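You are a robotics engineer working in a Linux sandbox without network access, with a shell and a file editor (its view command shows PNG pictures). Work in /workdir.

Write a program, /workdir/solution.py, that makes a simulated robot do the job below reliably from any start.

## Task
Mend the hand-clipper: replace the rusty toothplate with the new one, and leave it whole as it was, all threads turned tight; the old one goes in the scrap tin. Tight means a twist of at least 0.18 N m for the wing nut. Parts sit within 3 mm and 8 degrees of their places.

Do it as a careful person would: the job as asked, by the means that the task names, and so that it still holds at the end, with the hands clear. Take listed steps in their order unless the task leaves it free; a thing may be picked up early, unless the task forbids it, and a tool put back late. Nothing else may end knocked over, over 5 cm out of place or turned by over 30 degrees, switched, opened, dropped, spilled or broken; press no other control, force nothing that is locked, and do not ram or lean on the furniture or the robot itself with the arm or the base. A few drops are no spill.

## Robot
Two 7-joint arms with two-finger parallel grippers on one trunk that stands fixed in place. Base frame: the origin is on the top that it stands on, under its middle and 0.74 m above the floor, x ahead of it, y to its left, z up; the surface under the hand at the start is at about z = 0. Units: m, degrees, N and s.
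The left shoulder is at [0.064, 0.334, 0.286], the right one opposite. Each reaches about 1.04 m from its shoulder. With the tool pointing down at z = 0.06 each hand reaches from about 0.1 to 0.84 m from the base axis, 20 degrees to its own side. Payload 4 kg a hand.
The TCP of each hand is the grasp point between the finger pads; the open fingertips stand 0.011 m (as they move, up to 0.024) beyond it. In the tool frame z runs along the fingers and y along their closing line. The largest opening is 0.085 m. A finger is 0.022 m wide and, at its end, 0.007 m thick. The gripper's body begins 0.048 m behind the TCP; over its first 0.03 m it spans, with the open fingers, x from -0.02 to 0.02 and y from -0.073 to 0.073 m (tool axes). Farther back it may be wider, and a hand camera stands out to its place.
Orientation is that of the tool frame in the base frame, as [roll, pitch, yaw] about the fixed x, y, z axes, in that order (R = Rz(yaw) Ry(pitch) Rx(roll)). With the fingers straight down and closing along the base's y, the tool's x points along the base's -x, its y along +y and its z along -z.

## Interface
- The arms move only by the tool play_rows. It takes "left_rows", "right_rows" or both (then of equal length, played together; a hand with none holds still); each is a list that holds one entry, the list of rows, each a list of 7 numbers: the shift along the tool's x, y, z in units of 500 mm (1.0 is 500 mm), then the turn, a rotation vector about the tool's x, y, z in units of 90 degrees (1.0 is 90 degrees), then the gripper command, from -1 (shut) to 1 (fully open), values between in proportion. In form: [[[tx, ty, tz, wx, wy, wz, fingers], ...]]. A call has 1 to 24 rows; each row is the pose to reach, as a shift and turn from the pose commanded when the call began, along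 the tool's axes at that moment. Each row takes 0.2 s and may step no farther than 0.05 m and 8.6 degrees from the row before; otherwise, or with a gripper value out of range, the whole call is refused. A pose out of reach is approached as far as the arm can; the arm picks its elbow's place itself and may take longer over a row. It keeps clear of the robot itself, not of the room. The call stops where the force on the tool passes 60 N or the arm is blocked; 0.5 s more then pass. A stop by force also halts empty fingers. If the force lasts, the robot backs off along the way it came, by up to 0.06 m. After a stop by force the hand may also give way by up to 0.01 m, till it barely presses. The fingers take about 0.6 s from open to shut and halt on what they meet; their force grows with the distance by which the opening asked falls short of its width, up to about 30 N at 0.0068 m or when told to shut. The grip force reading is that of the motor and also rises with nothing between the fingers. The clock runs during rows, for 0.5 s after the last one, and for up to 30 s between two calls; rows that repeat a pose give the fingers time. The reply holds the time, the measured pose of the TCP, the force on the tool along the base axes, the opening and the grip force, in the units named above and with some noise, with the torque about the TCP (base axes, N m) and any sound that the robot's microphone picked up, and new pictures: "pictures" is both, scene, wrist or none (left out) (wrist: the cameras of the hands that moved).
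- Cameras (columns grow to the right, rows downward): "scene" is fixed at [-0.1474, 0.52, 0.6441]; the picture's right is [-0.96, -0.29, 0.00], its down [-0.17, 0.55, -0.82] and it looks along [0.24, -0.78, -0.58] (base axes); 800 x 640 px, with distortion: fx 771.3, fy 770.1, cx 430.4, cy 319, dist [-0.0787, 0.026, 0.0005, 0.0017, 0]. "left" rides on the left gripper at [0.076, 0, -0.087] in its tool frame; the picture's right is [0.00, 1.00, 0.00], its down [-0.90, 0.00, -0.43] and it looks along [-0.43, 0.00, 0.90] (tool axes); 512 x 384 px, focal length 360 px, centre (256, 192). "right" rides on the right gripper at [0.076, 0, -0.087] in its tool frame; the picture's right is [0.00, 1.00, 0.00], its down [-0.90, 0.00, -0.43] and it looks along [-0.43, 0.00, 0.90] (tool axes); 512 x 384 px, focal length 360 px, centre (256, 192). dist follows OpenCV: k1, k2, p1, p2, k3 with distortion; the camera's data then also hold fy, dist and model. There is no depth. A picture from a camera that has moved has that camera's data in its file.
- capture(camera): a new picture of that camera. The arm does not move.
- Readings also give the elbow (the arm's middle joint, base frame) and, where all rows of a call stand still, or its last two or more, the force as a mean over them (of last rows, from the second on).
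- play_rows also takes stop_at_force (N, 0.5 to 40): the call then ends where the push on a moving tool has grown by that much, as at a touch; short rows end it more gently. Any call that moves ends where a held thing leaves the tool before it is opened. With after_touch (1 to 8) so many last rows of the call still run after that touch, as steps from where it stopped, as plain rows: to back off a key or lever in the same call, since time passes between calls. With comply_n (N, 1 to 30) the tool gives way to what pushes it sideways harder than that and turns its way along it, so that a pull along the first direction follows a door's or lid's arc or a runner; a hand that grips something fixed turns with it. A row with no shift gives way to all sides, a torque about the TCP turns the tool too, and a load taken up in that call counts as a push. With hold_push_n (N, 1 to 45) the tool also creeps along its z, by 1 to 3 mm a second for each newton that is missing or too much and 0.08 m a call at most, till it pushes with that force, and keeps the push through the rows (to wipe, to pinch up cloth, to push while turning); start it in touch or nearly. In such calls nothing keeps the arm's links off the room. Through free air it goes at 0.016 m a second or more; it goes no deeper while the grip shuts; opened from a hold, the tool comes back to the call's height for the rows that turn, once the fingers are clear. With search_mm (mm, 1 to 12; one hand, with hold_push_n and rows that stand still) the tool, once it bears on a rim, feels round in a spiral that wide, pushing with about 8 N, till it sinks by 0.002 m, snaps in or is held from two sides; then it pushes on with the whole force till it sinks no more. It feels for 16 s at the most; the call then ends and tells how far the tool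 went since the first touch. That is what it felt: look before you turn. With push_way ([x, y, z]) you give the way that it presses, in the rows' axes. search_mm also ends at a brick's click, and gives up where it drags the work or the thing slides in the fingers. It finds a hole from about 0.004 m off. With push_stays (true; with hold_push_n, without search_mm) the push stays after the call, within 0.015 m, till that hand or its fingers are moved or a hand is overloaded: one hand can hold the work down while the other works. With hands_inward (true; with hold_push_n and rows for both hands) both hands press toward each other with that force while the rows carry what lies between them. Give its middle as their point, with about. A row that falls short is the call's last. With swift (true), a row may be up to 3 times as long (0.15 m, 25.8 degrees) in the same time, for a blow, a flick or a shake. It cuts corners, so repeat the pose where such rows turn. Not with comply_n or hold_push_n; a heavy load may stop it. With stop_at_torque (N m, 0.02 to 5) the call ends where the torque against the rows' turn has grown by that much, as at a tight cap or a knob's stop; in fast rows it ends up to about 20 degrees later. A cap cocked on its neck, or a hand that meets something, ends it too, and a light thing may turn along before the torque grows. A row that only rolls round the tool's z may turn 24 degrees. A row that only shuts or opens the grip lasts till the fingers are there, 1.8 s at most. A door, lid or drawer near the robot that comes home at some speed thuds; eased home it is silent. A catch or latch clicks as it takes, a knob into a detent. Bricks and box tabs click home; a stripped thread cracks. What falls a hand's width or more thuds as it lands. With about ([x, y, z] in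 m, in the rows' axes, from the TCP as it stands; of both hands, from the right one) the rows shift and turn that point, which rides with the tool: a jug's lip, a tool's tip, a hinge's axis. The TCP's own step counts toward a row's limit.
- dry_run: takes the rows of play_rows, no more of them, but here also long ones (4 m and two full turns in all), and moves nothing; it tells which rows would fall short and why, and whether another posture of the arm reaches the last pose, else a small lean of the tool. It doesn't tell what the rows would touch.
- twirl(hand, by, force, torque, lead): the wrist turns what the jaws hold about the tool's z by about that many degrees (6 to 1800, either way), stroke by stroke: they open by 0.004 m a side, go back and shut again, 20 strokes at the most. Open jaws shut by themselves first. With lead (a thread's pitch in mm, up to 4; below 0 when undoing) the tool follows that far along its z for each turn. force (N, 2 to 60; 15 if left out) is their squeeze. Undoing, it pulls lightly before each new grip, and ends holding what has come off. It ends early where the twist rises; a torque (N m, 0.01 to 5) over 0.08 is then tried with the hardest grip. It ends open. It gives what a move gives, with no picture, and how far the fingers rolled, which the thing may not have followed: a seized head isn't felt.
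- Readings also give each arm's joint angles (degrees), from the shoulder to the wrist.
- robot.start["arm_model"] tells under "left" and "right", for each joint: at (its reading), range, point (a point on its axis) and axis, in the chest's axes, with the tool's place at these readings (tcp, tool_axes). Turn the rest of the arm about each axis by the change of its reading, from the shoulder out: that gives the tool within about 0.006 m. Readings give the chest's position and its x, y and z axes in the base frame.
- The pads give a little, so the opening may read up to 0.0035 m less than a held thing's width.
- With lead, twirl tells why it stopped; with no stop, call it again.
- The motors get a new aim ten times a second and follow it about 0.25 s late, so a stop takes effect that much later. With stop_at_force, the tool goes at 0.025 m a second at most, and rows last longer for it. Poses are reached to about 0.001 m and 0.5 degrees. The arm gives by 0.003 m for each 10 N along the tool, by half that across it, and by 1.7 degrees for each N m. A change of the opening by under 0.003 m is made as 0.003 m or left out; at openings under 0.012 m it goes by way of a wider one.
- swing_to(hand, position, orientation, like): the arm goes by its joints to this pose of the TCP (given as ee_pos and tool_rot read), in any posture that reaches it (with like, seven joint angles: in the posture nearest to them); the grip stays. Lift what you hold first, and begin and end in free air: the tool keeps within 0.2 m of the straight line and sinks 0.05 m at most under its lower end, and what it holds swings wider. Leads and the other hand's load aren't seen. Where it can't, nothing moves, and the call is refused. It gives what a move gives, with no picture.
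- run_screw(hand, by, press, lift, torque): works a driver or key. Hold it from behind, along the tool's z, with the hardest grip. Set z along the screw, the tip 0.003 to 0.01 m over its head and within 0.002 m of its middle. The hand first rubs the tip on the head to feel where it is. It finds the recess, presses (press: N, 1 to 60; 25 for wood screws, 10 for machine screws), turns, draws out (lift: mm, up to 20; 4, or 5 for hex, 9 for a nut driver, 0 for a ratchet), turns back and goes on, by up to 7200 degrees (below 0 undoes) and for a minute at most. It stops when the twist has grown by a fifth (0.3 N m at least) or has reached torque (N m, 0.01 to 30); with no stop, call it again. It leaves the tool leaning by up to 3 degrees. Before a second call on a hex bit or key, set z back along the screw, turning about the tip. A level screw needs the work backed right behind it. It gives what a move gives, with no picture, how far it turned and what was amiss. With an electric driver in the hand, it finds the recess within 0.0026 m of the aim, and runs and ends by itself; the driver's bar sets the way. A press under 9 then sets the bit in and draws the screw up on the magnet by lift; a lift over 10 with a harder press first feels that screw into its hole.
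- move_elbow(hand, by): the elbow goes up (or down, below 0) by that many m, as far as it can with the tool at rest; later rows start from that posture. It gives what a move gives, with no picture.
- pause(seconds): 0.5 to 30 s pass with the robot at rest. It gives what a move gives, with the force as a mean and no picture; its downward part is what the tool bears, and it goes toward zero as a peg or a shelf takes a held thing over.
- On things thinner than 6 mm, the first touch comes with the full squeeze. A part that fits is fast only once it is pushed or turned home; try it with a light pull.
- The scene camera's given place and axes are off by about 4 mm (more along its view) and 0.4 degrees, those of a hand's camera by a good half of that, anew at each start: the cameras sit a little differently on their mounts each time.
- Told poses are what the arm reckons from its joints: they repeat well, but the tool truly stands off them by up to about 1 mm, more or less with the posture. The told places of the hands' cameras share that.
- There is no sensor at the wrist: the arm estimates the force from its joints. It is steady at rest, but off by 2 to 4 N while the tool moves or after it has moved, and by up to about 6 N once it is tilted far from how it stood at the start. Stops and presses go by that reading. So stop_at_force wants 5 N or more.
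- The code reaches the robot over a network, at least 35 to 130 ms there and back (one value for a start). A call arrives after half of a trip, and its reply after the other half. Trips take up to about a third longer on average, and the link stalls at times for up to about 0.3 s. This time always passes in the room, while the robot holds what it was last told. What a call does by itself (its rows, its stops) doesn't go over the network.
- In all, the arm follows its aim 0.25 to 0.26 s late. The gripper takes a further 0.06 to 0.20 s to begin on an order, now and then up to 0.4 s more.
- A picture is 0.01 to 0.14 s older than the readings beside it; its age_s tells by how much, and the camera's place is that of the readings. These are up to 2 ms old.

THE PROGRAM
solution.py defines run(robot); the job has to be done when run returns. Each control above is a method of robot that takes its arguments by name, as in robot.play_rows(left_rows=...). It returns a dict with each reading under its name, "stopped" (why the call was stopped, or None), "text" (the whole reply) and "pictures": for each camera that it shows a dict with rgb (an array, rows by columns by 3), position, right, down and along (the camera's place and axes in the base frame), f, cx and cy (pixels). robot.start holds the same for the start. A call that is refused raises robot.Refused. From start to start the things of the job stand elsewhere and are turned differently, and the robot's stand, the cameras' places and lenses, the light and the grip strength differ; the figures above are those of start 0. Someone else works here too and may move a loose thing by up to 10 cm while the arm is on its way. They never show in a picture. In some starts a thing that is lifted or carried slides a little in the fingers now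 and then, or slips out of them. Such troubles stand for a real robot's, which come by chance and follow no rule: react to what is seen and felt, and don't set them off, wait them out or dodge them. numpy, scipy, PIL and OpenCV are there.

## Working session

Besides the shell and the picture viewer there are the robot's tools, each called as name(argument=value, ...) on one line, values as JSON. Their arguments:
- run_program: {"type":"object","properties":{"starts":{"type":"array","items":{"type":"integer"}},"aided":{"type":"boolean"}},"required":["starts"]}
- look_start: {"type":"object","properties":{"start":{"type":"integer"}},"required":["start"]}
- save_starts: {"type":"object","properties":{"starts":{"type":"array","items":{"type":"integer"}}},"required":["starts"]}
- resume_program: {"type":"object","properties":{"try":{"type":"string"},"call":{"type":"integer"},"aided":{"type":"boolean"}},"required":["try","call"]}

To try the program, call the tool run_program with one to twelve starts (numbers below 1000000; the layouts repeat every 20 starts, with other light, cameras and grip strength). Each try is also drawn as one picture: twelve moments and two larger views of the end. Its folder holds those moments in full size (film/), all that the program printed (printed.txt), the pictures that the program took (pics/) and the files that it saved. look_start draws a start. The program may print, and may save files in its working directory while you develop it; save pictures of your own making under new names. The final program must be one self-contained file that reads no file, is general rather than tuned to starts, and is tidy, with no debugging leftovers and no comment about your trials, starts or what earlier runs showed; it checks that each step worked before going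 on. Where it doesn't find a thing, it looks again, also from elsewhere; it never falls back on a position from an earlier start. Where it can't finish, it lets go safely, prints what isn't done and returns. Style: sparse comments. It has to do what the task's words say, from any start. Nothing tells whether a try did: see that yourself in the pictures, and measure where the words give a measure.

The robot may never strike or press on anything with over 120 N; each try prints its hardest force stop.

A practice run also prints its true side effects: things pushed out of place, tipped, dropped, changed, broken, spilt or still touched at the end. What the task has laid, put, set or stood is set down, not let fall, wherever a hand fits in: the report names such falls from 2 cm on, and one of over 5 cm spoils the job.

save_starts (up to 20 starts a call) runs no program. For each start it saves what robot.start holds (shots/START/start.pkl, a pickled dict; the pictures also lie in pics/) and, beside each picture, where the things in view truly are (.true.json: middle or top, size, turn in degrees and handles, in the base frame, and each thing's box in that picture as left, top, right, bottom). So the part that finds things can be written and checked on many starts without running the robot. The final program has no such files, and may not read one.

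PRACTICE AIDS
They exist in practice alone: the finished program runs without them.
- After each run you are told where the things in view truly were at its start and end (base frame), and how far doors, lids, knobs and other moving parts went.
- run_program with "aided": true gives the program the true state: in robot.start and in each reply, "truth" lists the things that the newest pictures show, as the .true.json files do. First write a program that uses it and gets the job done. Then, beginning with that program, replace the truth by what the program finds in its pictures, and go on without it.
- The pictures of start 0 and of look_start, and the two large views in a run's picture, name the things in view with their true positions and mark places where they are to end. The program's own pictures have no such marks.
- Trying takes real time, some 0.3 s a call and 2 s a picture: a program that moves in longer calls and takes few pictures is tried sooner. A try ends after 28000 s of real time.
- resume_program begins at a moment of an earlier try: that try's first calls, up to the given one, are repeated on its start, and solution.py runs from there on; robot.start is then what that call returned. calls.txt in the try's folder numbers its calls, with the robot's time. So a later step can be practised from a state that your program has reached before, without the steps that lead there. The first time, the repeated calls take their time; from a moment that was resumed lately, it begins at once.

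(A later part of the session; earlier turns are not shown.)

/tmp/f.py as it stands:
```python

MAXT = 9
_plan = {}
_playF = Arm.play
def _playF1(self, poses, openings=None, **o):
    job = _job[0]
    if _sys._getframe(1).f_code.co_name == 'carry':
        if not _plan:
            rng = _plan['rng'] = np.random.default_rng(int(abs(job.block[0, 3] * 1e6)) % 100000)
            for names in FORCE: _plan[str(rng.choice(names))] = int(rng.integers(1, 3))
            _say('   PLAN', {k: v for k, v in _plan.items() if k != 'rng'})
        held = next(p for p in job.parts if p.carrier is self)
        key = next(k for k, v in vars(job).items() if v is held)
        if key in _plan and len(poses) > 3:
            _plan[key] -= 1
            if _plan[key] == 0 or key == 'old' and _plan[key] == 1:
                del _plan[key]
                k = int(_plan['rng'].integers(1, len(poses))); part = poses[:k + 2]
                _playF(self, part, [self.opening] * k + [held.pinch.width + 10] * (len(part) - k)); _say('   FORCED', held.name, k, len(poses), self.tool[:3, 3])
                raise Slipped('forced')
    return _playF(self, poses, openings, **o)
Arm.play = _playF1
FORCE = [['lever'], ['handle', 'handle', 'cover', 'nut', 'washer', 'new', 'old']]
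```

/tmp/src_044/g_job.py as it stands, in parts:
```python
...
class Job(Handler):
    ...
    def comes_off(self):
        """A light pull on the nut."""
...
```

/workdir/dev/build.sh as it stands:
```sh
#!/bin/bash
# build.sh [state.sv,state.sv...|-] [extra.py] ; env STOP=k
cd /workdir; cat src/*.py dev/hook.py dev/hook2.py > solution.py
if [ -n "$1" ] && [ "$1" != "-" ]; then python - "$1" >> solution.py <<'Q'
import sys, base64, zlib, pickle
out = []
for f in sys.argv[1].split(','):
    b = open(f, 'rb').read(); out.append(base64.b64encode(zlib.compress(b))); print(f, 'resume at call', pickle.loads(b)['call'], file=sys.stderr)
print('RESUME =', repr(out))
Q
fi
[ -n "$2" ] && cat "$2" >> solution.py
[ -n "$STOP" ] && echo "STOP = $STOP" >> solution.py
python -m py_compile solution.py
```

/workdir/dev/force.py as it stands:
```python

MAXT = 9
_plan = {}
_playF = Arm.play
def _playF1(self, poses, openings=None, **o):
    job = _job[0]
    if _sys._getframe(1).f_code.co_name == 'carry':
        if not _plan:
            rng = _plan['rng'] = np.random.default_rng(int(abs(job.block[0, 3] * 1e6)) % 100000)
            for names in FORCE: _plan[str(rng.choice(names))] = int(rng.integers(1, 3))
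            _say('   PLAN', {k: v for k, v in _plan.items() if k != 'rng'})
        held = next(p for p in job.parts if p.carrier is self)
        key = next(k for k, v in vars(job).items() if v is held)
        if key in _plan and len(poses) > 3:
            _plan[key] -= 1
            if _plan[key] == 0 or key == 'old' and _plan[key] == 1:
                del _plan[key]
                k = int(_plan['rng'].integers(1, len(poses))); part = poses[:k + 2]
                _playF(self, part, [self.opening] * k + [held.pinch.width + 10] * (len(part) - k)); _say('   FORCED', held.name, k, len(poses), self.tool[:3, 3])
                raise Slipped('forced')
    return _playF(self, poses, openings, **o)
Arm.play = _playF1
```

```bash
cd /workdir; time (python dev/dry.py 037_start{99,80,85,90} 043_start{119,112,113,116} 035_start{67,72,74} > /tmp/d1.txt 2>&1 & python dev/dry.py 035_start{78,62,73} 034_start{77,75,79,70} 043_start{118,101,103} > /tmp/d2.txt 2>&1; wait); cat /tmp/d1.txt /tmp/d2.txt | cut -c1-200
```

```text
037_start99 steps 28 troubles 0 gap 30 lay the washer aside | top [119, 118, 120, 136, 118, 62, 122, 118, 140, 124, 138, 130] strain 15 cpu 22
037_start80 steps 26 troubles 0 gap 48 lay the washer aside | top [119, 118, 120, 118, 118, 122, 118, 118, 124, 138, 130] strain 14 cpu 23
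037_start85 steps 26 troubles 0 gap 37 pick up the thumb handle | top [119, 118, 120, 118, 118, 122, 118, 118, 124, 138, 130] strain 12 cpu 18
037_start90 steps 28 troubles 0 gap 32 lay the new toothplate aside | top [119, 118, 120, 118, 118, 70, 122, 118, 118, 124, 138, 130] strain 12 cpu 19
043_start119 steps 28 troubles 0 gap 30 lay the washer aside | top [119, 118, 120, 136, 118, 62, 122, 118, 132, 124, 138, 130] strain 9 cpu 22
043_start112 steps 26 troubles 0 gap 34 put on the finger lever | top [119, 118, 120, 118, 118, 122, 118, 118, 124, 138, 130] strain 9 cpu 15
043_start113 steps 26 troubles 0 gap 31 put on the thumb handle | top [119, 118, 120, 118, 118, 122, 118, 118, 124, 138, 130] strain 8 cpu 21
043_start116 steps 26 troubles 0 gap 50 lay the finger lever aside | top [119, 118, 120, 118, 118, 122, 118, 118, 124, 138, 130] strain 12 cpu 18
035_start67 steps 26 troubles 0 gap 20 pick up the thumb handle | top [119, 118, 120, 118, 118, 122, 118, 118, 124, 138, 130] strain 6 cpu 17
035_start72 steps 26 troubles 0 gap 31 put on the finger lever | top [119, 118, 120, 118, 118, 122, 118, 118, 124, 138, 130] strain 10 cpu 16
035_start74 steps 26 troubles 0 gap 29 lay the finger lever aside | top [119, 118, 120, 122, 118, 122, 118, 118, 124, 138, 130] strain 8 cpu 16
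035_start78 steps 28 troubles 0 gap 20 pick up the thumb handle | top [119, 118, 120, 118, 118, 62, 122, 118, 118, 124, 138, 130] strain 11 cpu 20
035_start62 steps 28 troubles 0 gap 18 lay the washer aside | top [119, 160, 162, 200, 118, 90, 122, 118, 200, 158, 138, 130] strain 294 cpu 15
035_start73 steps 26 troubles 0 gap 42 pick up the finger lever | top [119, 118, 120, 118, 118, 122, 118, 118, 124, 138, 130] strain 8 cpu 20
034_start77 steps 28 troubles 0 gap 31 lay the finger lever aside | top [119, 118, 120, 118, 118, 68, 122, 118, 118, 124, 138, 130] strain 12 cpu 13
034_start75 steps 28 troubles 0 gap 21 put on the thumb handle | top [120, 118, 120, 118, 119, 68, 122, 118, 118, 124, 138, 130] strain 14 cpu 16
034_start79 steps 28 troubles 0 gap 30 lay the washer aside | top [119, 118, 120, 136, 118, 62, 122, 118, 146, 124, 138, 130] strain 15 cpu 22
034_start70 steps 28 troubles 0 gap 31 lay the new toothplate aside | top [119, 118, 120, 118, 118, 70, 122, 118, 118, 124, 138, 130] strain 12 cpu 20
043_start118 steps 28 troubles 0 gap 20 pick up the thumb handle | top [119, 118, 120, 118, 118, 62, 122, 118, 118, 124, 138, 130] strain 10 cpu 20
043_start101 steps 26 troubles 0 gap 41 put on the finger lever | top [119, 118, 120, 118, 118, 122, 118, 118, 124, 138, 130] strain 8 cpu 22
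043_start103 steps 26 troubles 0 gap 55 pick up the thumb handle | top [119, 118, 120, 118, 118, 122, 118, 118, 124, 138, 130] strain 10 cpu 20
real	3m28.521s
user	6m29.162s
sys	0m0.634s
```

```bash
cd /workdir; cp -r src /tmp/src_044b; (cat dev/force.py; echo "FORCE = [['lever'], ['handle','handle','cover','nut','washer','new','old']]") > /tmp/f.py; dev/build.sh - /tmp/f.py
```

```text
(no output)
```

run_program(starts=[120,122,125,127,129,130,132,134,135,137,138,139], aided=true)

```text
start 120: the program ran to its end; ended at 1125 s after 684 calls; force stops 0; side effects: none; picture: runs/044_start120/film.png
truly, at the start (base frame, m): new toothplate middle [0.013, -0.177, 0.007], turned 26.0 degrees; thumb handle middle [0.172, -0.229, 0.044], turned 0.0 degrees; finger lever middle [0.203, -0.224, 0.047], turned 0.0 degrees; head cover middle [0.19, -0.166, 0.051], turned 0.0 degrees; brass washer middle [0.19, -0.165, 0.066], turned 0.0 degrees; wing nut middle [0.19, -0.165, 0.079], turned 0.0 degrees; rusty toothplate middle [0.19, -0.143, 0.042], turned 0.0 degrees; scrap tin top [0.165, 0.03, 0.004], turned 38.0 degrees; clipper leaflet middle [0.452, -0.205, 0.133], turned -101.0 degrees
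truly, at the end (base frame, m): new toothplate middle [0.19, -0.143, 0.042], turned 0.0 degrees; thumb handle middle [0.172, -0.229, 0.044], turned 1.0 degrees; finger lever middle [0.202, -0.225, 0.047], turned -1.0 degrees; head cover middle [0.19, -0.166, 0.051], turned 0.0 degrees; brass washer middle [0.19, -0.166, 0.065], turned -9.0 degrees; wing nut middle [0.19, -0.165, 0.079], turned -73.0 degrees; rusty toothplate middle [0.165, 0.029, 0.011], turned 0.0 degrees; scrap tin top [0.165, 0.03, 0.004], turned 38.0 degrees; clipper leaflet middle [0.452, -0.205, 0.133], turned -101.0 degrees; scrap tin middle [0.165, 0.03, 0.012], turned 38.0 degrees; brass thumb nut middle [0.01, -0.465, 0.007], turned -89.0 degrees
lay the finger lever aside: forced
put on the thumb handle: forced
   SLIP at [301.9  -8.2  83.6] t 524.5
pick up the thumb handle: it slipped out of the fingers
   SLIP at [267.6  -3.2  64.1] t 630.6
put on the finger lever: it slipped out of the fingers
put on the finger lever: the finger lever does not go home
The clipper is mended.
steps 51

start 122: the program ran to its end; ended at 342 s after 175 calls; force stops 0; side effects: none; picture: runs/044_start122/film.png
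truly, at the start (base frame, m): new toothplate middle [0.06, 0.218, 0.007], turned 164.0 degrees; thumb handle middle [0.122, -0.129, 0.044], turned 0.0 degrees; finger lever middle [0.153, -0.124, 0.047], turned 0.0 degrees; head cover middle [0.14, -0.066, 0.051], turned 0.0 degrees; brass washer middle [0.14, -0.065, 0.066], turned 0.0 degrees; wing nut middle [0.14, -0.065, 0.079], turned 0.0 degrees; rusty toothplate middle [0.14, -0.043, 0.042], turned 0.0 degrees; scrap tin top [0.189, 0.138, 0.004], turned -82.0 degrees; clipper leaflet middle [0.308, -0.239, 0.133], turned -91.0 degrees; scrap tin middle [0.189, 0.138, 0.012], turned -82.0 degrees
truly, at the end (base frame, m): new toothplate middle [0.06, 0.218, 0.007], turned 164.0 degrees; thumb handle middle [0.122, -0.129, 0.043], turned 0.0 degrees; finger lever middle [0.343, 0.207, 0.005], turned 93.0 degrees; coil spring middle [0.306, 0.189, 0.009], turned 94.0 degrees; head cover middle [0.297, 0.108, 0.011], turned 0.0 degrees; brass washer middle [0.261, 0.039, 0.004], turned -2.0 degrees; wing nut middle [0.2, 0.039, 0.01], turned 159.0 degrees; rusty toothplate middle [0.14, -0.043, 0.042], turned 0.0 degrees; scrap tin top [0.189, 0.138, 0.004], turned -82.0 degrees; scrap tin middle [0.189, 0.138, 0.012], turned -82.0 degrees; clamp disc middle [0.19, 0.48, 0.008], turned -90.0 degrees; red hair swatch middle [0.197, 0.581, 0.008], turned -91.0 degrees; gold hair swatch middle [0.087, 0.556, 0.008], turned -83.0 degrees; clipper leaflet middle [0.308, -0.239, 0.133], turned -91.0 degrees
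lay the finger lever aside: forced
CRASH 11 ValueError('<<run_path>.Pinch object at 0x7f4ca9fc84b0> is not in list') call 175

start 125: the program ran to its end; ended at 630 s after 307 calls; force stops 0; side effects: none; picture: runs/044_start125/film.png
truly, at the start (base frame, m): new toothplate middle [0.134, -0.136, 0.007], turned -31.0 degrees; thumb handle middle [0.222, -0.229, 0.044], turned 0.0 degrees; finger lever middle [0.253, -0.224, 0.047], turned 0.0 degrees; head cover middle [0.24, -0.166, 0.051], turned 0.0 degrees; brass washer middle [0.24, -0.165, 0.066], turned 0.0 degrees; wing nut middle [0.24, -0.165, 0.079], turned 0.0 degrees; rusty toothplate middle [0.24, -0.143, 0.042], turned 0.0 degrees; scrap tin top [0.221, 0.109, 0.004], turned 144.0 degrees; clipper leaflet middle [0.524, -0.203, 0.133], turned -94.0 degrees
truly, at the end (base frame, m): new toothplate middle [0.134, -0.136, 0.007], turned -31.0 degrees; thumb handle middle [0.222, -0.229, 0.045], turned 0.0 degrees; finger lever middle [0.332, 0.016, 0.005], turned 92.0 degrees; coil spring middle [0.296, 0.001, 0.009], turned 92.0 degrees; head cover middle [0.357, -0.164, 0.011], turned 0.0 degrees; clipper leaflet middle [0.524, -0.203, 0.133], turned -94.0 degrees
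   SLIP at [ 257.6 -213.1  106.5] t 277.3
take off the finger lever: it slipped out of the fingers
   SLIP at [ 256.4 -213.2  107.3] t 332.9
take off the finger lever: it slipped out of the fingers
   SLIP at [ 256.8 -213.4   97.1] t 390.5
take off the finger lever: it slipped out of the fingers
   SLIP at [ 224.8 -212.    84. ] t 479.4
take off the thumb handle: it slipped out of the fingers
pick up the thumb handle: the thumb handle lies where the fingers do not get at it
pick up the thumb handle: the thumb handle lies where the fingers do not get at it
pick up the thumb handle: the thumb handle lies where the fingers do not get at it
pick up the thumb handle: the thumb handle lies where the fingers do not get at it
pick up the thumb handle: the thumb handle lies where the fingers do not get at it
stopped at 26

start 127: the program ran to its end; ended at 955 s after 584 calls; force stops 0; side effects: none; picture: runs/044_start127/film.png
truly, at the start (base frame, m): new toothplate middle [0.246, 0.014, 0.007], turned 151.0 degrees; thumb handle middle [0.272, -0.179, 0.044], turned 0.0 degrees; finger lever middle [0.303, -0.174, 0.047], turned 0.0 degrees; head cover middle [0.29, -0.116, 0.051], turned 0.0 degrees; brass washer middle [0.29, -0.115, 0.066], turned 0.0 degrees; wing nut middle [0.29, -0.115, 0.079], turned 0.0 degrees; rusty toothplate middle [0.29, -0.093, 0.042], turned 0.0 degrees; scrap tin top [0.22, 0.144, 0.004], turned -9.0 degrees; clipper leaflet middle [0.516, -0.17, 0.133], turned -86.0 degrees; scrap tin middle [0.22, 0.144, 0.012], turned -9.0 degrees
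truly, at the end (base frame, m): new toothplate middle [0.291, -0.093, 0.042], turned 0.0 degrees; thumb handle middle [0.272, -0.18, 0.044], turned 1.0 degrees; finger lever middle [0.303, -0.175, 0.047], turned -1.0 degrees; head cover middle [0.291, -0.117, 0.051], turned 0.0 degrees; brass washer middle [0.291, -0.115, 0.065], turned -14.0 degrees; wing nut middle [0.29, -0.115, 0.079], turned 91.0 degrees; rusty toothplate middle [0.222, 0.144, 0.011], turned 0.0 degrees; scrap tin top [0.22, 0.144, 0.004], turned -9.0 degrees; clipper leaflet middle [0.516, -0.17, 0.133], turned -86.0 degrees; scrap tin middle [0.22, 0.144, 0.012], turned -9.0 degrees
put on the finger lever: forced
pick up the finger lever: the finger lever was not between the fingers
pick up the spring: the fingers met something beside the spring
The clipper is mended.
steps 44

start 129: the program ran to its end; ended at 918 s after 583 calls; force stops 0; side effects: none; picture: runs/044_start129/film.png
truly, at the start (base frame, m): new toothplate middle [0.072, -0.059, 0.007], turned 75.0 degrees; thumb handle middle [0.284, -0.111, 0.044], turned 45.0 degrees; finger lever middle [0.302, -0.085, 0.047], turned 45.0 degrees; head cover middle [0.252, -0.054, 0.051], turned 45.0 degrees; brass washer middle [0.251, -0.053, 0.066], turned 45.0 degrees; wing nut middle [0.251, -0.053, 0.079], turned 45.0 degrees; rusty toothplate middle [0.236, -0.038, 0.042], turned 45.0 degrees; scrap tin top [0.221, 0.072, 0.004], turned -10.0 degrees; clipper leaflet middle [0.462, 0.129, 0.133], turned -42.0 degrees; brass thumb nut middle [0.336, -0.392, 0.007], turned -44.0 degrees; scrap tin middle [0.221, 0.072, 0.012], turned -10.0 degrees
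truly, at the end (base frame, m): new toothplate middle [0.235, -0.037, 0.042], turned 45.0 degrees; thumb handle middle [0.284, -0.111, 0.044], turned 46.0 degrees; finger lever middle [0.302, -0.086, 0.047], turned 45.0 degrees; head cover middle [0.252, -0.053, 0.051], turned 45.0 degrees; brass washer middle [0.251, -0.053, 0.065], turned 44.0 degrees; wing nut middle [0.251, -0.053, 0.079], turned 136.0 degrees; rusty toothplate middle [0.22, 0.073, 0.011], turned 45.0 degrees; scrap tin top [0.221, 0.072, 0.004], turned -10.0 degrees; scrap tin middle [0.221, 0.072, 0.012], turned -10.0 degrees; clipper leaflet middle [0.462, 0.129, 0.133], turned -42.0 degrees; brass thumb nut middle [0.336, -0.392, 0.007], turned -44.0 degrees
lay the finger lever aside: forced
put on the new toothplate: forced
put on the spring: there is no free way
The clipper is mended.
steps 44

start 130: the program ran to its end; ended at 358 s after 175 calls; force stops 0; side effects: none; picture: runs/044_start130/film.png
truly, at the start (base frame, m): new toothplate middle [0.049, 0.157, 0.007], turned -25.0 degrees; thumb handle middle [0.122, -0.079, 0.044], turned 0.0 degrees; finger lever middle [0.153, -0.074, 0.047], turned 0.0 degrees; coil spring middle [0.14, -0.035, 0.05], turned 0.0 degrees; head cover middle [0.14, -0.016, 0.051], turned 0.0 degrees; brass washer middle [0.14, -0.015, 0.066], turned 0.0 degrees; wing nut middle [0.14, -0.015, 0.079], turned 0.0 degrees; scrap tin top [0.198, 0.152, 0.004], turned -37.0 degrees; clipper leaflet middle [0.445, -0.134, 0.133], turned -93.0 degrees
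truly, at the end (base frame, m): new toothplate middle [0.049, 0.157, 0.007], turned -25.0 degrees; thumb handle middle [0.122, -0.079, 0.043], turned 0.0 degrees; finger lever middle [0.153, -0.074, 0.047], turned 0.0 degrees; coil spring middle [0.14, -0.035, 0.05], turned 0.0 degrees; head cover middle [0.282, -0.065, 0.011], turned 175.0 degrees; brass washer middle [0.249, 0.04, 0.004], turned 1.0 degrees; wing nut middle [0.248, -0.021, 0.01], turned 9.0 degrees; rusty toothplate middle [0.14, 0.007, 0.042], turned 0.0 degrees; scrap tin top [0.198, 0.152, 0.004], turned -37.0 degrees; clipper leaflet middle [0.445, -0.134, 0.133], turned -93.0 degrees; scrap tin middle [0.198, 0.152, 0.012], turned -37.0 degrees
lay the head cover aside: forced
lay the head cover aside: there is no free spot on the table
lay the head cover aside: there is no free spot on the table
lay the head cover aside: there is no free spot on the table
lay the head cover aside: there is no free spot on the table
lay the head cover aside: there is no free spot on the table
lay the head cover aside: there is no free spot on the table
Not done: lay the head cover aside, and what follows it.
steps 15

start 132: the program ran to its end; ended at 1249 s after 804 calls; force stops 0; side effects: none; picture: runs/044_start132/film.png
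truly, at the start (base frame, m): new toothplate middle [0.294, -0.042, 0.007], turned 70.0 degrees; thumb handle middle [0.272, -0.279, 0.044], turned 0.0 degrees; finger lever middle [0.303, -0.274, 0.047], turned 0.0 degrees; head cover middle [0.29, -0.216, 0.051], turned 0.0 degrees; brass washer middle [0.29, -0.215, 0.066], turned 0.0 degrees; wing nut middle [0.29, -0.215, 0.079], turned 0.0 degrees; rusty toothplate middle [0.29, -0.193, 0.042], turned 0.0 degrees; scrap tin top [0.32, 0.055, 0.004], turned -90.0 degrees; clipper leaflet middle [0.516, -0.324, 0.133], turned -82.0 degrees; scrap tin middle [0.32, 0.055, 0.012], turned -90.0 degrees
truly, at the end (base frame, m): new toothplate middle [0.29, -0.193, 0.042], turned 0.0 degrees; head cover middle [0.29, -0.217, 0.051], turned 0.0 degrees; wing nut middle [0.337, -0.106, 0.007], turned -9.0 degrees; rusty toothplate middle [0.321, 0.056, 0.011], turned 0.0 degrees; scrap tin top [0.32, 0.055, 0.004], turned -90.0 degrees; scrap tin middle [0.32, 0.055, 0.012], turned -90.0 degrees; clipper leaflet middle [0.516, -0.324, 0.133], turned -82.0 degrees; brass thumb nut middle [0.11, -0.515, 0.007], turned -89.0 degrees
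put on the thumb handle: forced
   SLIP at [ 214.1 -140.6   69.1] t 503.3
put on the thumb handle: it slipped out of the fingers
   SLIP at [ 234.6 -178.6   82.4] t 562.6
put on the thumb handle: it slipped out of the fingers
put on the finger lever: forced
put on the finger lever: the finger lever does not go home
pick up the wing nut: the wing nut is not where it was
pick up the wing nut: the wing nut was not between the fingers
pick up the wing nut: the wing nut was not between the fingers
pick up the wing nut: the wing nut was not between the fingers
stopped at 65

start 134: the program ran to its end; ended at 1021 s after 537 calls; force stops 0; side effects: none; picture: runs/044_start134/film.png
truly, at the start (base frame, m): new toothplate middle [0.175, -0.148, 0.007], turned 138.0 degrees; thumb handle middle [0.272, -0.229, 0.044], turned 0.0 degrees; finger lever middle [0.303, -0.224, 0.047], turned 0.0 degrees; head cover middle [0.29, -0.166, 0.051], turned 0.0 degrees; brass washer middle [0.29, -0.165, 0.066], turned 0.0 degrees; wing nut middle [0.29, -0.165, 0.079], turned 0.0 degrees; rusty toothplate middle [0.29, -0.143, 0.042], turned 0.0 degrees; scrap tin top [0.296, -0.04, 0.004], turned -89.0 degrees; clipper leaflet middle [0.512, -0.259, 0.133], turned -75.0 degrees; scrap tin middle [0.296, -0.04, 0.012], turned -89.0 degrees
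truly, at the end (base frame, m): new toothplate middle [0.291, -0.143, 0.042], turned -1.0 degrees; thumb handle middle [0.273, -0.229, 0.043], turned 1.0 degrees; finger lever middle [0.303, -0.224, 0.047], turned -1.0 degrees; head cover middle [0.29, -0.166, 0.051], turned 0.0 degrees; brass washer middle [0.277, -0.101, 0.009], turned 3.0 degrees; wing nut middle [0.165, -0.08, 0.01], turned 160.0 degrees; rusty toothplate middle [0.298, -0.041, 0.011], turned 4.0 degrees; scrap tin top [0.299, -0.04, 0.004], turned -86.0 degrees; scrap tin middle [0.299, -0.04, 0.012], turned -86.0 degrees; clipper leaflet middle [0.512, -0.259, 0.133], turned -75.0 degrees
put on the finger lever: forced
   SLIP at [335.4   0.3  71. ] t 550.0
put on the head cover: it slipped out of the fingers
put on the washer: forced
pick up the washer: the fingers met something beside the washer
pick up the washer: the fingers met something beside the washer
pick up the washer: the washer was not between the fingers
pick up the washer: the fingers met something beside the washer
pick up the washer: the fingers met something beside the washer
pick up the washer: the fingers met something beside the washer
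stopped at 45

start 135: the program ran to its end; ended at 775 s after 457 calls; force stops 0; side effects: none; picture: runs/044_start135/film.png
truly, at the start (base frame, m): new toothplate middle [0.065, -0.181, 0.007], turned -29.0 degrees; thumb handle middle [0.222, -0.279, 0.044], turned 0.0 degrees; finger lever middle [0.253, -0.274, 0.047], turned 0.0 degrees; head cover middle [0.24, -0.216, 0.051], turned 0.0 degrees; brass washer middle [0.24, -0.215, 0.066], turned 0.0 degrees; wing nut middle [0.24, -0.215, 0.079], turned 0.0 degrees; rusty toothplate middle [0.24, -0.193, 0.042], turned 0.0 degrees; scrap tin top [0.27, 0.055, 0.004], turned -90.0 degrees; clipper leaflet middle [0.421, -0.243, 0.133], turned -94.0 degrees; scrap tin middle [0.27, 0.055, 0.012], turned -90.0 degrees
truly, at the end (base frame, m): new toothplate middle [0.239, -0.193, 0.042], turned 0.0 degrees; thumb handle middle [0.222, -0.28, 0.043], turned 0.0 degrees; finger lever middle [0.252, -0.274, 0.047], turned -1.0 degrees; coil spring middle [0.112, -0.345, 0.006], turned 65.0 degrees; head cover middle [0.165, -0.08, 0.011], turned 0.0 degrees; brass washer middle [0.141, -0.164, 0.004], turned 6.0 degrees; wing nut middle [0.235, -0.103, 0.01], turned 114.0 degrees; rusty toothplate middle [0.27, 0.056, 0.011], turned 1.0 degrees; scrap tin top [0.27, 0.055, 0.004], turned -90.0 degrees; clipper leaflet middle [0.421, -0.243, 0.133], turned -94.0 degrees; scrap tin middle [0.27, 0.055, 0.012], turned -90.0 degrees; brass thumb nut middle [0.06, -0.515, 0.007], turned -89.0 degrees
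put on the finger lever: forced
find the spring: the spring is not to be seen
pick up the spring: the spring lies where the fingers do not get at it
pick up the spring: the spring lies where the fingers do not get at it
pick up the spring: the spring lies where the fingers do not get at it
pick up the spring: the spring lies where the fingers do not get at it
pick up the spring: the spring lies where the fingers do not get at it
pick up the spring: the spring lies where the fingers do not get at it
Not done: pick up the spring, and what follows it.
steps 36

start 137: the program ran to its end; ended at 794 s after 505 calls; force stops 0; side effects: none; picture: runs/044_start137/film.png
truly, at the start (base frame, m): new toothplate middle [0.127, -0.225, 0.007], turned 157.0 degrees; thumb handle middle [0.222, -0.229, 0.044], turned 0.0 degrees; finger lever middle [0.253, -0.224, 0.047], turned 0.0 degrees; head cover middle [0.24, -0.166, 0.051], turned 0.0 degrees; brass washer middle [0.24, -0.165, 0.066], turned 0.0 degrees; wing nut middle [0.24, -0.165, 0.079], turned 0.0 degrees; rusty toothplate middle [0.24, -0.143, 0.042], turned 0.0 degrees; clipper leaflet middle [0.429, -0.283, 0.133], turned -90.0 degrees
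truly, at the end (base frame, m): new toothplate middle [0.24, -0.143, 0.042], turned -1.0 degrees; thumb handle middle [0.222, -0.229, 0.043], turned 1.0 degrees; finger lever middle [0.253, -0.224, 0.047], turned -1.0 degrees; coil spring middle [0.252, -0.107, 0.006], turned -170.0 degrees; head cover middle [0.152, -0.056, 0.011], turned 30.0 degrees; brass washer middle [0.14, -0.14, 0.004], turned -1.0 degrees; wing nut middle [0.236, -0.056, 0.01], turned 172.0 degrees; rusty toothplate middle [0.222, 0.104, 0.011], turned 0.0 degrees; scrap tin middle [0.22, 0.104, 0.012], turned 20.0 degrees; clipper leaflet middle [0.429, -0.283, 0.133], turned -90.0 degrees
lay the washer aside: forced
lay the finger lever aside: forced
put on the finger lever: the finger lever does not go home
pick up the spring: the fingers met something beside the spring
pick up the spring: the fingers met something beside the spring
pick up the spring: the fingers met something beside the spring
pick up the spring: the fingers met something beside the spring
pick up the spring: the fingers met something beside the spring
pick up the spring: the fingers met something beside the spring
stopped at 42

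start 138: the program ran to its end; ended at 813 s after 381 calls; force stops 0; side effects: none; picture: runs/044_start138/film.png
truly, at the start (base frame, m): new toothplate middle [0.122, 0.06, 0.007], turned -51.0 degrees; thumb handle middle [0.222, -0.179, 0.044], turned 0.0 degrees; finger lever middle [0.253, -0.174, 0.047], turned 0.0 degrees; head cover middle [0.24, -0.116, 0.051], turned 0.0 degrees; brass washer middle [0.24, -0.115, 0.066], turned 0.0 degrees; wing nut middle [0.24, -0.115, 0.079], turned 0.0 degrees; rusty toothplate middle [0.24, -0.093, 0.042], turned 0.0 degrees; scrap tin top [0.312, 0.003, 0.004], turned -83.0 degrees; clipper leaflet middle [0.53, -0.204, 0.133], turned -96.0 degrees; scrap tin middle [0.312, 0.003, 0.012], turned -83.0 degrees
truly, at the end (base frame, m): new toothplate middle [0.122, 0.06, 0.007], turned -51.0 degrees; thumb handle middle [0.222, -0.179, 0.043], turned 0.0 degrees; finger lever middle [0.418, -0.197, 0.005], turned -170.0 degrees; coil spring middle [0.417, 0.247, 0.006], turned -101.0 degrees; head cover middle [0.416, 0.126, 0.011], turned 149.0 degrees; brass washer middle [0.14, -0.116, 0.004], turned 0.0 degrees; clipper leaflet middle [0.53, -0.204, 0.133], turned -96.0 degrees; scrap tin middle [0.312, 0.003, 0.012], turned -83.0 degrees
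lay the head cover aside: forced
lay the finger lever aside: forced
pick up the spring: the finger lever lies where the fingers do not get at it
pick up the finger lever: the finger lever lies where the fingers do not get at it
pick up the finger lever: the finger lever lies where the fingers do not get at it
pick up the finger lever: the finger lever lies where the fingers do not get at it
pick up the finger lever: the finger lever lies where the fingers do not get at it
pick up the finger lever: the finger lever lies where the fingers do not get at it
pick up the finger lever: the finger lever lies where the fingers do not get at it
stopped at 37

start 139: the program ran to its end; ended at 897 s after 537 calls; force stops 0; side effects: none; picture: runs/044_start139/film.png
truly, at the start (base frame, m): new toothplate middle [0.129, -0.015, 0.007], turned 58.0 degrees; thumb handle middle [0.122, -0.179, 0.044], turned 0.0 degrees; finger lever middle [0.153, -0.174, 0.047], turned 0.0 degrees; head cover middle [0.14, -0.116, 0.051], turned 0.0 degrees; brass washer middle [0.14, -0.115, 0.066], turned 0.0 degrees; wing nut middle [0.14, -0.115, 0.079], turned 0.0 degrees; rusty toothplate middle [0.14, -0.093, 0.042], turned 0.0 degrees; scrap tin top [0.129, 0.155, 0.004], turned -56.0 degrees; clipper leaflet middle [0.386, -0.095, 0.133], turned -104.0 degrees
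truly, at the end (base frame, m): new toothplate middle [0.139, -0.093, 0.042], turned 1.0 degrees; thumb handle middle [0.123, -0.18, 0.044], turned 0.0 degrees; finger lever middle [0.152, -0.175, 0.047], turned -1.0 degrees; coil spring middle [0.14, -0.137, 0.05], turned -180.0 degrees; head cover middle [0.14, -0.116, 0.051], turned 0.0 degrees; brass washer middle [0.14, -0.116, 0.065], turned 56.0 degrees; wing nut middle [0.14, -0.115, 0.079], turned -80.0 degrees; rusty toothplate middle [0.127, 0.156, 0.011], turned 21.0 degrees; scrap tin top [0.129, 0.155, 0.004], turned -56.0 degrees; clipper leaflet middle [0.386, -0.095, 0.133], turned -104.0 degrees; scrap tin middle [0.129, 0.155, 0.012], turned -56.0 degrees; brass thumb nut middle [-0.04, -0.415, 0.007], turned -89.0 degrees
   SLIP at [206.4 -49.3 111. ] t 299.5
lay the finger lever aside: it slipped out of the fingers
lay the finger lever aside: forced
lay the thumb handle aside: forced
The clipper is mended.
steps 38
```

```bash
cd /workdir; sed -n '/^class _Stop/,$p' dev/hook2.py; grep -v "truth" runs/044_start125/log.txt | sed -n '/t27[0-9]/,$p' | cut -c1-210 | head -70
```

```text
class _Stop(Exception): pass
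_next = Job.next_step
def _next1(job):
    if job.surveyed: _save(job, _k[0])
    if _k[0] == 1: _say('   block', _p(job.block), 'mount', job.arm.mount[:3, 3], rotvec(job.arm.mount))
    if _k[0] == globals().get('STOP'): raise _Stop()
    s = _next(job); _say(_k[0], s and s[0], '| call', _calls[0], 't %.0f' % job.arm.reply['t'], 'cpu %.0f' % _time.process_time()); _k[0] += 1
    return s
Job.next_step = _next1
_mend = Job.mend; _troubles = [0]
def _mend1(job, trouble):
    _say('   TROUBLE', repr(trouble), 'call', _calls[0], 'at', _p(job.arm.tool), (_tb.format_tb(trouble.__traceback__) or [''])[-1].split('\n')[0][-30:])
    held = job.cargo(); _mend(job, trouble); _troubles[0] += 1
    if isinstance(trouble, Slipped):
        job.arm.picture()
        _say('   truth', [(t['name'], t.get('centre'), t['yaw'], t.get('tilt'), t.get('foot_top_z')) for t in _last[0] or [] if any(t['name'].endswith(p.name) for p in held)])
    if _troubles[0] >= globals().get('MAXT', 6) or any(p.searches > 1 for p in job.parts): raise _Stop()
Job.mend = _mend1
_askew = Arm.askew
def _askew1(self):
    r = _askew(self); _, roll, elbow, _ = posture(self.tool); d = norm(self.elbow - elbow), wrap(self.joints[6] - roll)
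    if r or d[0] > 60 or abs(d[1]) > 25: _say('      askew', r, 'elbow off %.0f roll off %.0f' % d, self.joints, _p(self.tool))
    return r
Arm.askew = _askew1
_shut = Job.shut
def _shut1(self, part):
    if not self.arm.opening and abs(self.arm.width - part.pinch.width + 0.7) > 3: _say('      ODD WIDTH before shut', self.arm.width)
    return _shut(self, part)
Job.shut = _shut1
_twist = Arm.twist
def _twist1(self):
    r = _twist(self); _say('      twist %.2f' % r, 'h %.0f' % heading(self.tool), 'z %.1f' % self.tool[2, 3], 'w %.1f' % self.width); return r
Arm.twist = _twist1
def run(robot):
    job = _job[0] = Job(_Counted(robot))
    if RESUME:
        import base64, zlib
        s = min((_pickle.loads(zlib.decompress(base64.b64decode(r))) for r in RESUME), key=lambda s: norm((s['aim'] - job.arm.tool)[:3, 3])); _load(job, s); _k[0] = s['step']
    try:
        job.work(); print('steps', _k[0])
    except _Stop:
        print('stopped at', _k[0])
        if 'extra' in globals(): extra(job)
    except Exception as e:
        _say(_tb.format_exc()); print('CRASH', _k[0], repr(e), 'call', _calls[0])
```

View /workdir/runs/044_start125/film.png

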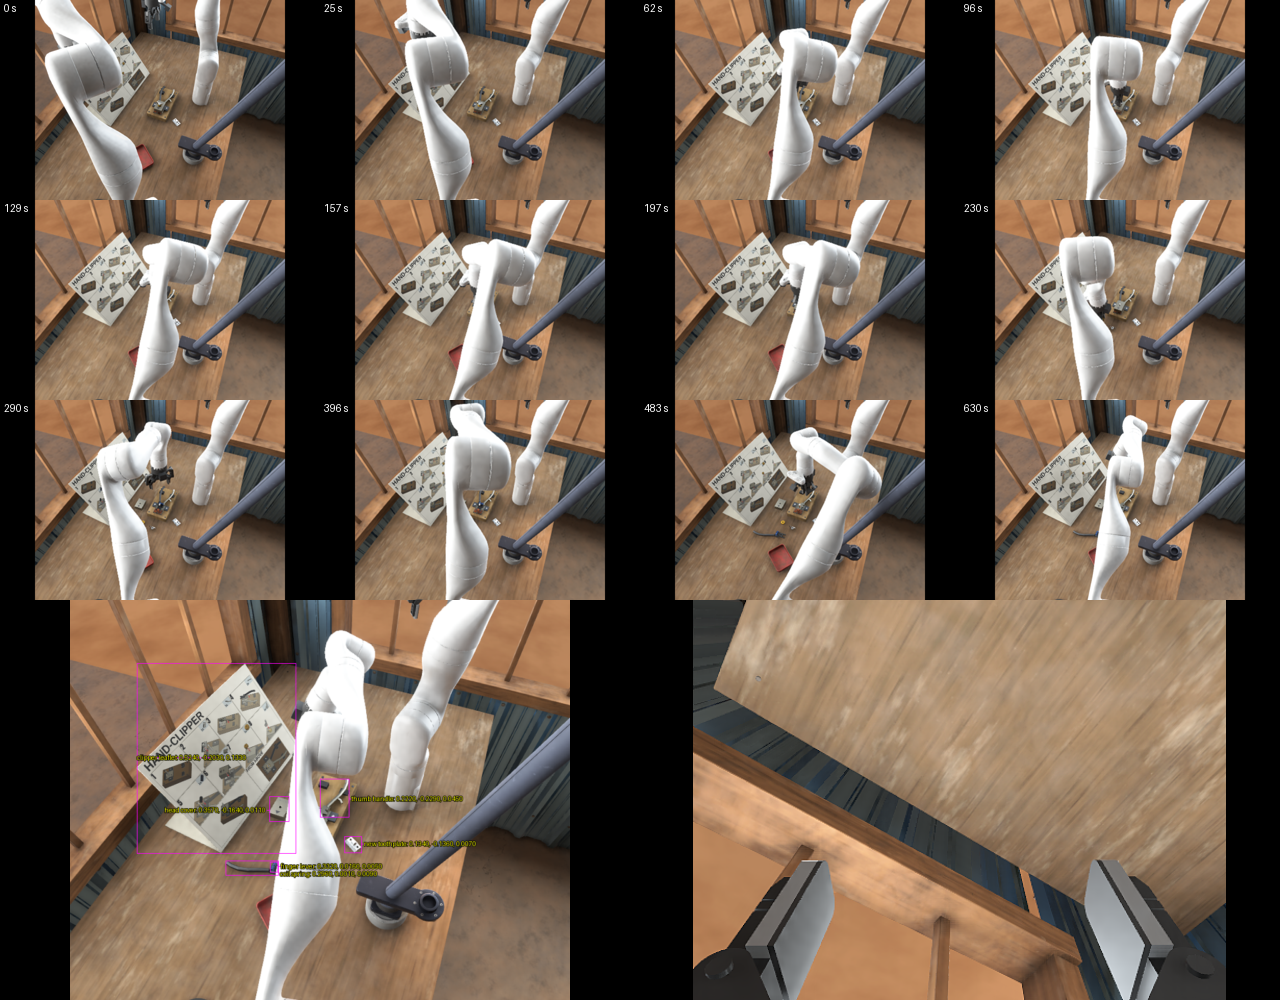

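```bash
cd /workdir; sed -n '/take off the finger lever/,$p' runs/044_start125/log.txt | cut -c1-230 | head -64
```

```text
7 take off the finger lever | call 139 t 260 cpu 29
   t264 spot #25 finger lever (240.0 -165.3 -0.0 y0.1 t0.0) w85.1 True  score 0.52
      play {'stop_at_force': 8} None at [ 257.4 -213.7   88.3] goal [ 257.33 -213.25   89.54] F [-0.5  0.5  0.2] tq [ 0.04 -0.11  0.01] q7 -165.8 []
      play {'stop_at_force': 8} None at [ 256.9 -212.6   67.1] goal [ 257.33 -213.25   67.54] F [-0.1 -0.4  0. ] tq [ 0.19  0.17 -0.1 ] q7 -164.9 []
   TROUBLE Slipped('it slipped out of the fingers') call 154 at (257.6 -213.1 106.5 y54.3 t179.8) olution.py", line 586, in play
      play {'stop_at_force': 20} None at [ 257.1 -213.   135. ] goal [ 257.6 -213.1  135. ] F [-0.4  0.4 -0.8] tq [-0.06 -0.2  -0.12] q7 -166.4 []
   truth [('finger lever', [0.254, -0.223, 0.047], 0.0, 0, [0.041, 0.052]), ('coil spring', [0.239, -0.185, 0.05], 3.0, 1, [0.044, 0.056])]
8 find the finger lever | call 157 t 280 cpu 29
      discern #31 finger lever [ 253.07 -224.75   20.  ] 130 score 0.46 cpu 381 [ 252.89 -224.18   47.2 ] yaw 1 tilt 2 ([0.254, -0.223, 0.047], 0.0, 0, [0.041, 0.052])
   t290 sprung #31  w85.1 True  
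   t290 recover #31 finger lever (241.6 -165.0 -1.2 y0.7 t2.5) w85.1 None   fitted True astray False
9 take off the finger lever | call 166 t 290 cpu 411
   t321 choose_grip #31 finger lever (241.6 -165.0 -1.2 y0.7 t2.5) w85.1 (256.4 -212.6 67.2 y64.0 t177.5)   pinch 9.3 lean [-0.17 -2.47  0.  ]
   t325 spot #32 finger lever (242.1 -165.1 -1.2 y0.7 t2.5) w85.1 True  score 0.54
   t325 choose_grip #32 finger lever (242.1 -165.1 -1.2 y0.7 t2.5) w85.1 (256.9 -212.7 67.2 y64.0 t177.5)   pinch 9.3 lean [-0.17 -2.47  0.  ]
      play {'stop_at_force': 8} None at [ 256.3 -212.5   88.6] goal [ 256.05 -212.95   89.16] F [0.1 0.2 1. ] tq [ 0.06 -0.15 -0.11] q7 -165.6 []
      play {'stop_at_force': 8} None at [ 256.9 -212.1   67.5] goal [ 256.89 -212.68   67.18] F [-1.1 -0.2  0.4] tq [-0.03 -0.17 -0.1 ] q7 -165.0 []
   TROUBLE Slipped('it slipped out of the fingers') call 175 at (256.4 -213.2 107.3 y66.9 t177.4) olution.py", line 586, in play
      play {'stop_at_force': 20} None at [ 256.4 -213.1  135.2] goal [ 256.4 -213.2  135. ] F [-0.4  0.6 -0.2] tq [ 0.16 -0.15 -0.25] q7 -166.4 []
   truth [('finger lever', [0.253, -0.223, 0.047], 1.0, 0, [0.041, 0.052]), ('coil spring', [0.239, -0.184, 0.05], 2.0, 23, [0.043, 0.058])]
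10 find the finger lever | call 178 t 336 cpu 412
      discern #38 finger lever [ 252.74 -224.28   20.  ] 130 score 0.45 cpu 321 [ 252.44 -224.5    47.77] yaw 1 tilt 2 ([0.253, -0.223, 0.047], 1.0, 0, [0.041, 0.052])
   t345 sprung #38  w85.1 True  
   t345 recover #38 finger lever (240.4 -165.6 -0.9 y0.8 t1.8) w85.1 None   fitted True astray False
11 take off the finger lever | call 187 t 345 cpu 733
   t376 choose_grip #38 finger lever (240.4 -165.6 -0.9 y0.8 t1.8) w85.1 (256.2 -212.8 67.6 y38.3 t178.2)   pinch 9.3 lean [-0.53 -1.74  0.  ]
   t381 spot #39 finger lever (240.3 -165.6 -0.9 y1.0 t1.8) w85.1 True  score 0.52
   t381 choose_grip #39 finger lever (240.3 -165.6 -0.9 y1.0 t1.8) w85.1 (256.3 -212.6 67.6 y38.6 t178.2)   pinch 9.3 lean [-0.52 -1.75  0.  ]
      play {'stop_at_force': 8} None at [ 256.6 -212.5   89.6] goal [ 255.77 -212.8    89.62] F [-1.2  0.4 -0.3] tq [ 0.08 -0.35 -0.11] q7 -161.9 []
      play {'stop_at_force': 8} None at [ 255.6 -212.9   67.9] goal [ 256.31 -212.62   67.63] F [-1.3 -0.1  2.4] tq [ 0.12 -0.25  0.04] q7 -162.0 []
   TROUBLE Slipped('it slipped out of the fingers') call 199 at (256.8 -213.4 97.1 y39.1 t178.1) olution.py", line 586, in play
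      play {'stop_at_force': 20} None at [ 257.  -214.1  135.3] goal [ 256.8 -213.4  135. ] F [-0.7  0.6 -0.5] tq [ 0.   -0.19 -0.12] q7 -163.2 []
   truth [('finger lever', [0.255, -0.223, 0.047], 3.0, 0, [0.041, 0.052]), ('coil spring', [0.24, -0.186, 0.05], 3.0, 21, [0.043, 0.058])]
12 find the finger lever | call 202 t 394 cpu 734
      discern #45 finger lever [ 252.61 -223.82   20.  ] 130 score 0.45 cpu 331 [ 254.65 -223.67   47.42] yaw 3 tilt 5 ([0.255, -0.223, 0.047], 3.0, 0, [0.041, 0.052])
   t403 sprung #45  w85.1 True  
   t403 recover #45 finger lever (242.8 -164.4 -0.8 y2.9 t4.7) w85.1 None   fitted True astray False
13 take off the finger lever | call 211 t 403 cpu 1065
   t434 choose_grip #45 finger lever (242.8 -164.4 -0.8 y2.9 t4.7) w85.1 (256.9 -212.2 67.6 y84.0 t175.3)   pinch 9.3 lean [ 0.58 -4.69  0.  ]
   t440 spot #46 finger lever (243.6 -164.9 -0.8 y3.0 t4.7) w85.1 True  score 0.54
   t440 choose_grip #46 finger lever (243.6 -164.9 -0.8 y3.0 t4.7) w85.1 (257.8 -212.7 67.6 y84.0 t175.3)   pinch 9.3 lean [ 0.59 -4.68  0.  ]
      play {'stop_at_force': 8} None at [ 255.7 -213.2   89.7] goal [ 256.13 -213.28   89.57] F [ 0.3 -0.3  0.9] tq [ 0.09  0.04 -0.06] q7 143.6 []
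      play {'stop_at_force': 8} None at [ 257.4 -212.7   67.9] goal [ 257.79 -212.66   67.64] F [-0.8  0.4  1.4] tq [ 0.04 -0.12 -0.11] q7 142.8 []
   t447 pick #47 finger lever (243.0 -165.1 39.3 y3.2 t4.8) w9.6 None  score 0.45
14 lay the finger lever aside | call 220 t 447 cpu 1066
   t449 parking #47 finger lever (243.3 -165.1 39.0 y3.2 t4.8) w9.6 (273.3 0.1 -41.5 y93.2 t0.0)  
      regard #48 finger lever still 0.51 slid 0.55 d [-0.05 -0.09 -0.27] [-0.09 -0.45  0.34]  true-est [-1.  -0.1  0.9] tilt 2
      play {'stop_at_force': 5} touch at [320.8  20.1  26.1] goal [320.35  20.06  19.71] F [-1.3  0.3  0.9] tq [ 0.1  -0.16 -0.06] q7 116.2 []
   t459 set_down #48 finger lever (273.3 0.1 -41.5 y93.2 t0.0) w20.0 None  
   t459 spot #49 finger lever (274.0 -0.1 -41.5 y92.7 t0.0) w20.0 True  score 0.58
15 take off the thumb handle | call 228 t 459 cpu 1068
   t469 spot #50 thumb handle (239.7 -165.5 -0.0 y-0.4 t0.0) w85.1 True  score 0.59
      play {'stop_at_force': 8} None at [ 225.6 -212.1   83. ] goal [ 224.89 -212.38   83.14] F [-0.8  0.2  1.2] tq [ 0.13 -0.19 -0.26] q7 -109.2 []
      play {'stop_at_force': 8} None at [ 225.2 -212.    60.2] goal [ 224.89 -212.38   61.14] F [0.3 1.2 0.7] tq [ 0.05  0.05 -0.08] q7 -108.5 []
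   TROUBLE Slipped('it slipped out of the fingers') call 243 at (224.8 -212.0 84.0 y162.6 t179.6) olution.py", line 586, in play
      play {'stop_at_force': 20} None at [ 224.4 -212.   135.4] goal [ 224.8 -212.   135. ] F [-0.9 -0.1  0.2] tq [ 0.08 -0.27 -0.16] q7 -111.8 []
   truth [('thumb handle', [0.222, -0.229, 0.045], 0.0, 2, [0.034, 0.055])]
16 find the thumb handle | call 246 t 483 cpu 1068
      discern #56 thumb handle [ 428.3  -168.44    8.  ] 96.88785457030218 score 0.52 cpu 28 [ 419.43 -281.06   17.74] yaw -178 tilt 42 ([0.222, -0.229, 0.045], 0.0, 2, [0.034, 0.055])
   t502 recover #56 thumb handle (378.1 -345.0 -4.7 y-178.3 t41.6) w85.1 None   fitted False astray True
17 pick up the thumb handle | call 256 t 502 cpu 1096
   TROUBLE Trouble('the thumb handle lies where the fingers do not get at it') call 257 at (360.9 -168.4 104.9 y0.1 t155.5) py", line 1275, in choose_grip
      play {'stop_at_force': 20} None at [ 361.1 -168.5  135. ] goal [ 361.17 -168.44  135.  ] F [0.2 0.5 1. ] tq [ 0.14  0.19 -0.12] q7 84.2 []
18 find the thumb handle | call 259 t 534 cpu 1096
```

```bash
cd /workdir; for d in runs/0{2[5-9],3[0-7],43,44}_start*; do n=$(grep -c "slipped out\|no longer held" $d/printed.txt 2>/dev/null); s=$(grep -c "SLID" $d/log.txt 2>/dev/null); l=$(grep -c " pick #\|comes_off.*True" $d/log.txt 2>/dev/null); [ "$n" != "0" -o "$s" != "0" ] && echo "$(basename $d) picks $l slid $s: $(grep "slipped out\|no longer held" $d/printed.txt | cut -d: -f1 | sed 's/ the / /; s/finger //; s/thumb //; s/head //; s/toothplate/pl/; s/ aside//' | tr '\n' ';')"; done; ls -d runs/0{2[5-9],3[0-7],43,44}_start* | wc -l
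```

```text
027_start23 picks 3 slid 1: 
028_start23 picks 4 slid 1: 
029_start44 picks 12 slid 1: 
030_start47 picks 12 slid 3: put on cover;
030_start51 picks 12 slid 1: 
030_start61 picks 12 slid 1: 
031_start61 picks  slid : 
032_start38 picks 13 slid 3: 
032_start54 picks 15 slid 1: take off cover;lay lever;
033_start57 picks 0 slid 1: 
034_start63 picks 15 slid 1: put rusty pl in the tin;lay lever;put on cover;
034_start65 picks 14 slid 1: 
034_start75 picks 12 slid 1: 
035_start62 picks 14 slid 1: take off handle;
035_start64 picks 12 slid 0: pick up handle;
035_start67 picks 12 slid 1: 
035_start69 picks 13 slid 2: lay handle;
035_start71 picks 4 slid 0: lay washer;lay lever;
035_start72 picks 12 slid 1: 
035_start73 picks 14 slid 4: put on cover;
035_start74 picks 13 slid 1: 
037_start80 picks 11 slid 2: put on lever;
037_start81 picks 12 slid 1: 
037_start82 picks 14 slid 1: 
037_start84 picks 14 slid 0: put on new pl;
037_start85 picks 4 slid 1: lay cover;lay lever;
037_start90 picks 4 slid 0: lay lever;
037_start99 picks 13 slid 2: 
043_start101 picks 17 slid 0: pick up lever;
043_start103 picks 14 slid 2: 
043_start104 picks 21 slid 2: 
043_start106 picks 4 slid 2: 
043_start111 picks 4 slid 1: 
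043_start112 picks 9 slid 0: lay washer;
043_start113 picks 21 slid 0: pick up spring;
043_start115 picks 9 slid 0: pick up spring;
043_start118 picks 7 slid 1: lay handle;
044_start120 picks 20 slid 2: pick up handle;put on lever;
044_start122 picks 4 slid 1: 
044_start125 picks 4 slid 0: take off lever;take off lever;take off lever;take off handle;
044_start132 picks 24 slid 1: put on handle;put on handle;
044_start134 picks 15 slid 2: put on cover;
044_start138 picks 8 slid 1: 
044_start139 picks 15 slid 0: lay lever;
78
```

```bash
cd /workdir; ls runs/044_start125 | grep -v "\.pk\|\.sv" | head; sed -n '150,156p;173,176p;240,244p' runs/044_start125/calls.txt | cut -c1-330; sed -n '/def __getattr__/,/return f/p' dev/hook.py; cat dev/hook.py | head -50
```

```text
calls.txt
discern031.dc
discern038.dc
discern045.dc
discern056.dc
discern060.dc
discern064.dc
discern068.dc
discern072.dc
film
150 272.9 s play_rows
151 273.9 s play_rows
152 275.0 s play_rows
153 275.1 s capture
154 277.3 s play_rows
155 278.4 s play_rows
156 280.2 s play_rows
173 330.5 s play_rows
174 330.5 s capture
175 332.9 s play_rows
176 333.9 s play_rows
240 477.0 s play_rows
241 477.9 s play_rows
242 477.9 s capture
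243 479.4 s play_rows
244 480.6 s play_rows


import pickle as _pickle, sys as _sys
np.set_printoptions(precision=2, suppress=True, linewidth=200)
_count = [0]; _last = [None]
_picture = Arm.picture
def _logged(self):
    real, got = self.robot, {}
    class Tap:
        def capture(_, **k):
            got.update(real.capture(**k)); return got
    self.robot = Tap(); p = _picture(self); self.robot = real; _count[0] += 1; _last[0] = got.get('truth')
    who = _sys._getframe(1).f_code.co_name + '-' + _sys._getframe(2).f_code.co_name
    p.name = f'{_count[0]:03d}_{who}'
    d = dict(got['pictures'][self.side]); d['rgb'] = cv2.imencode('.png', d['rgb'])[1]
    _pickle.dump(dict(pic=d, tool=self.tool, width=self.width, mount=self.mount, truth=got.get('truth'), t=self.reply['t'], state=_state()), open(p.name.replace('<', '').replace('>', '') + '.pk', 'wb'))
    return p
_state = lambda: None
Arm.picture = _logged
_play = Arm.play
def _played(self, poses, openings=None, **o):
    try: r = _play(self, poses, openings, **o)
    except Slipped:
        print('   SLIP at', self.tool[:3, 3], 't', self.reply['t']); raise
    if r in ('short', 'blocked'): print('   ', r, self.tool[:3, 3], 't', self.reply['t'], [l[:170] for l in self.reply['text'].split('\n') if 'reach' in l or 'stopped' in l][:1])
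    return r
Arm.play = _played
```

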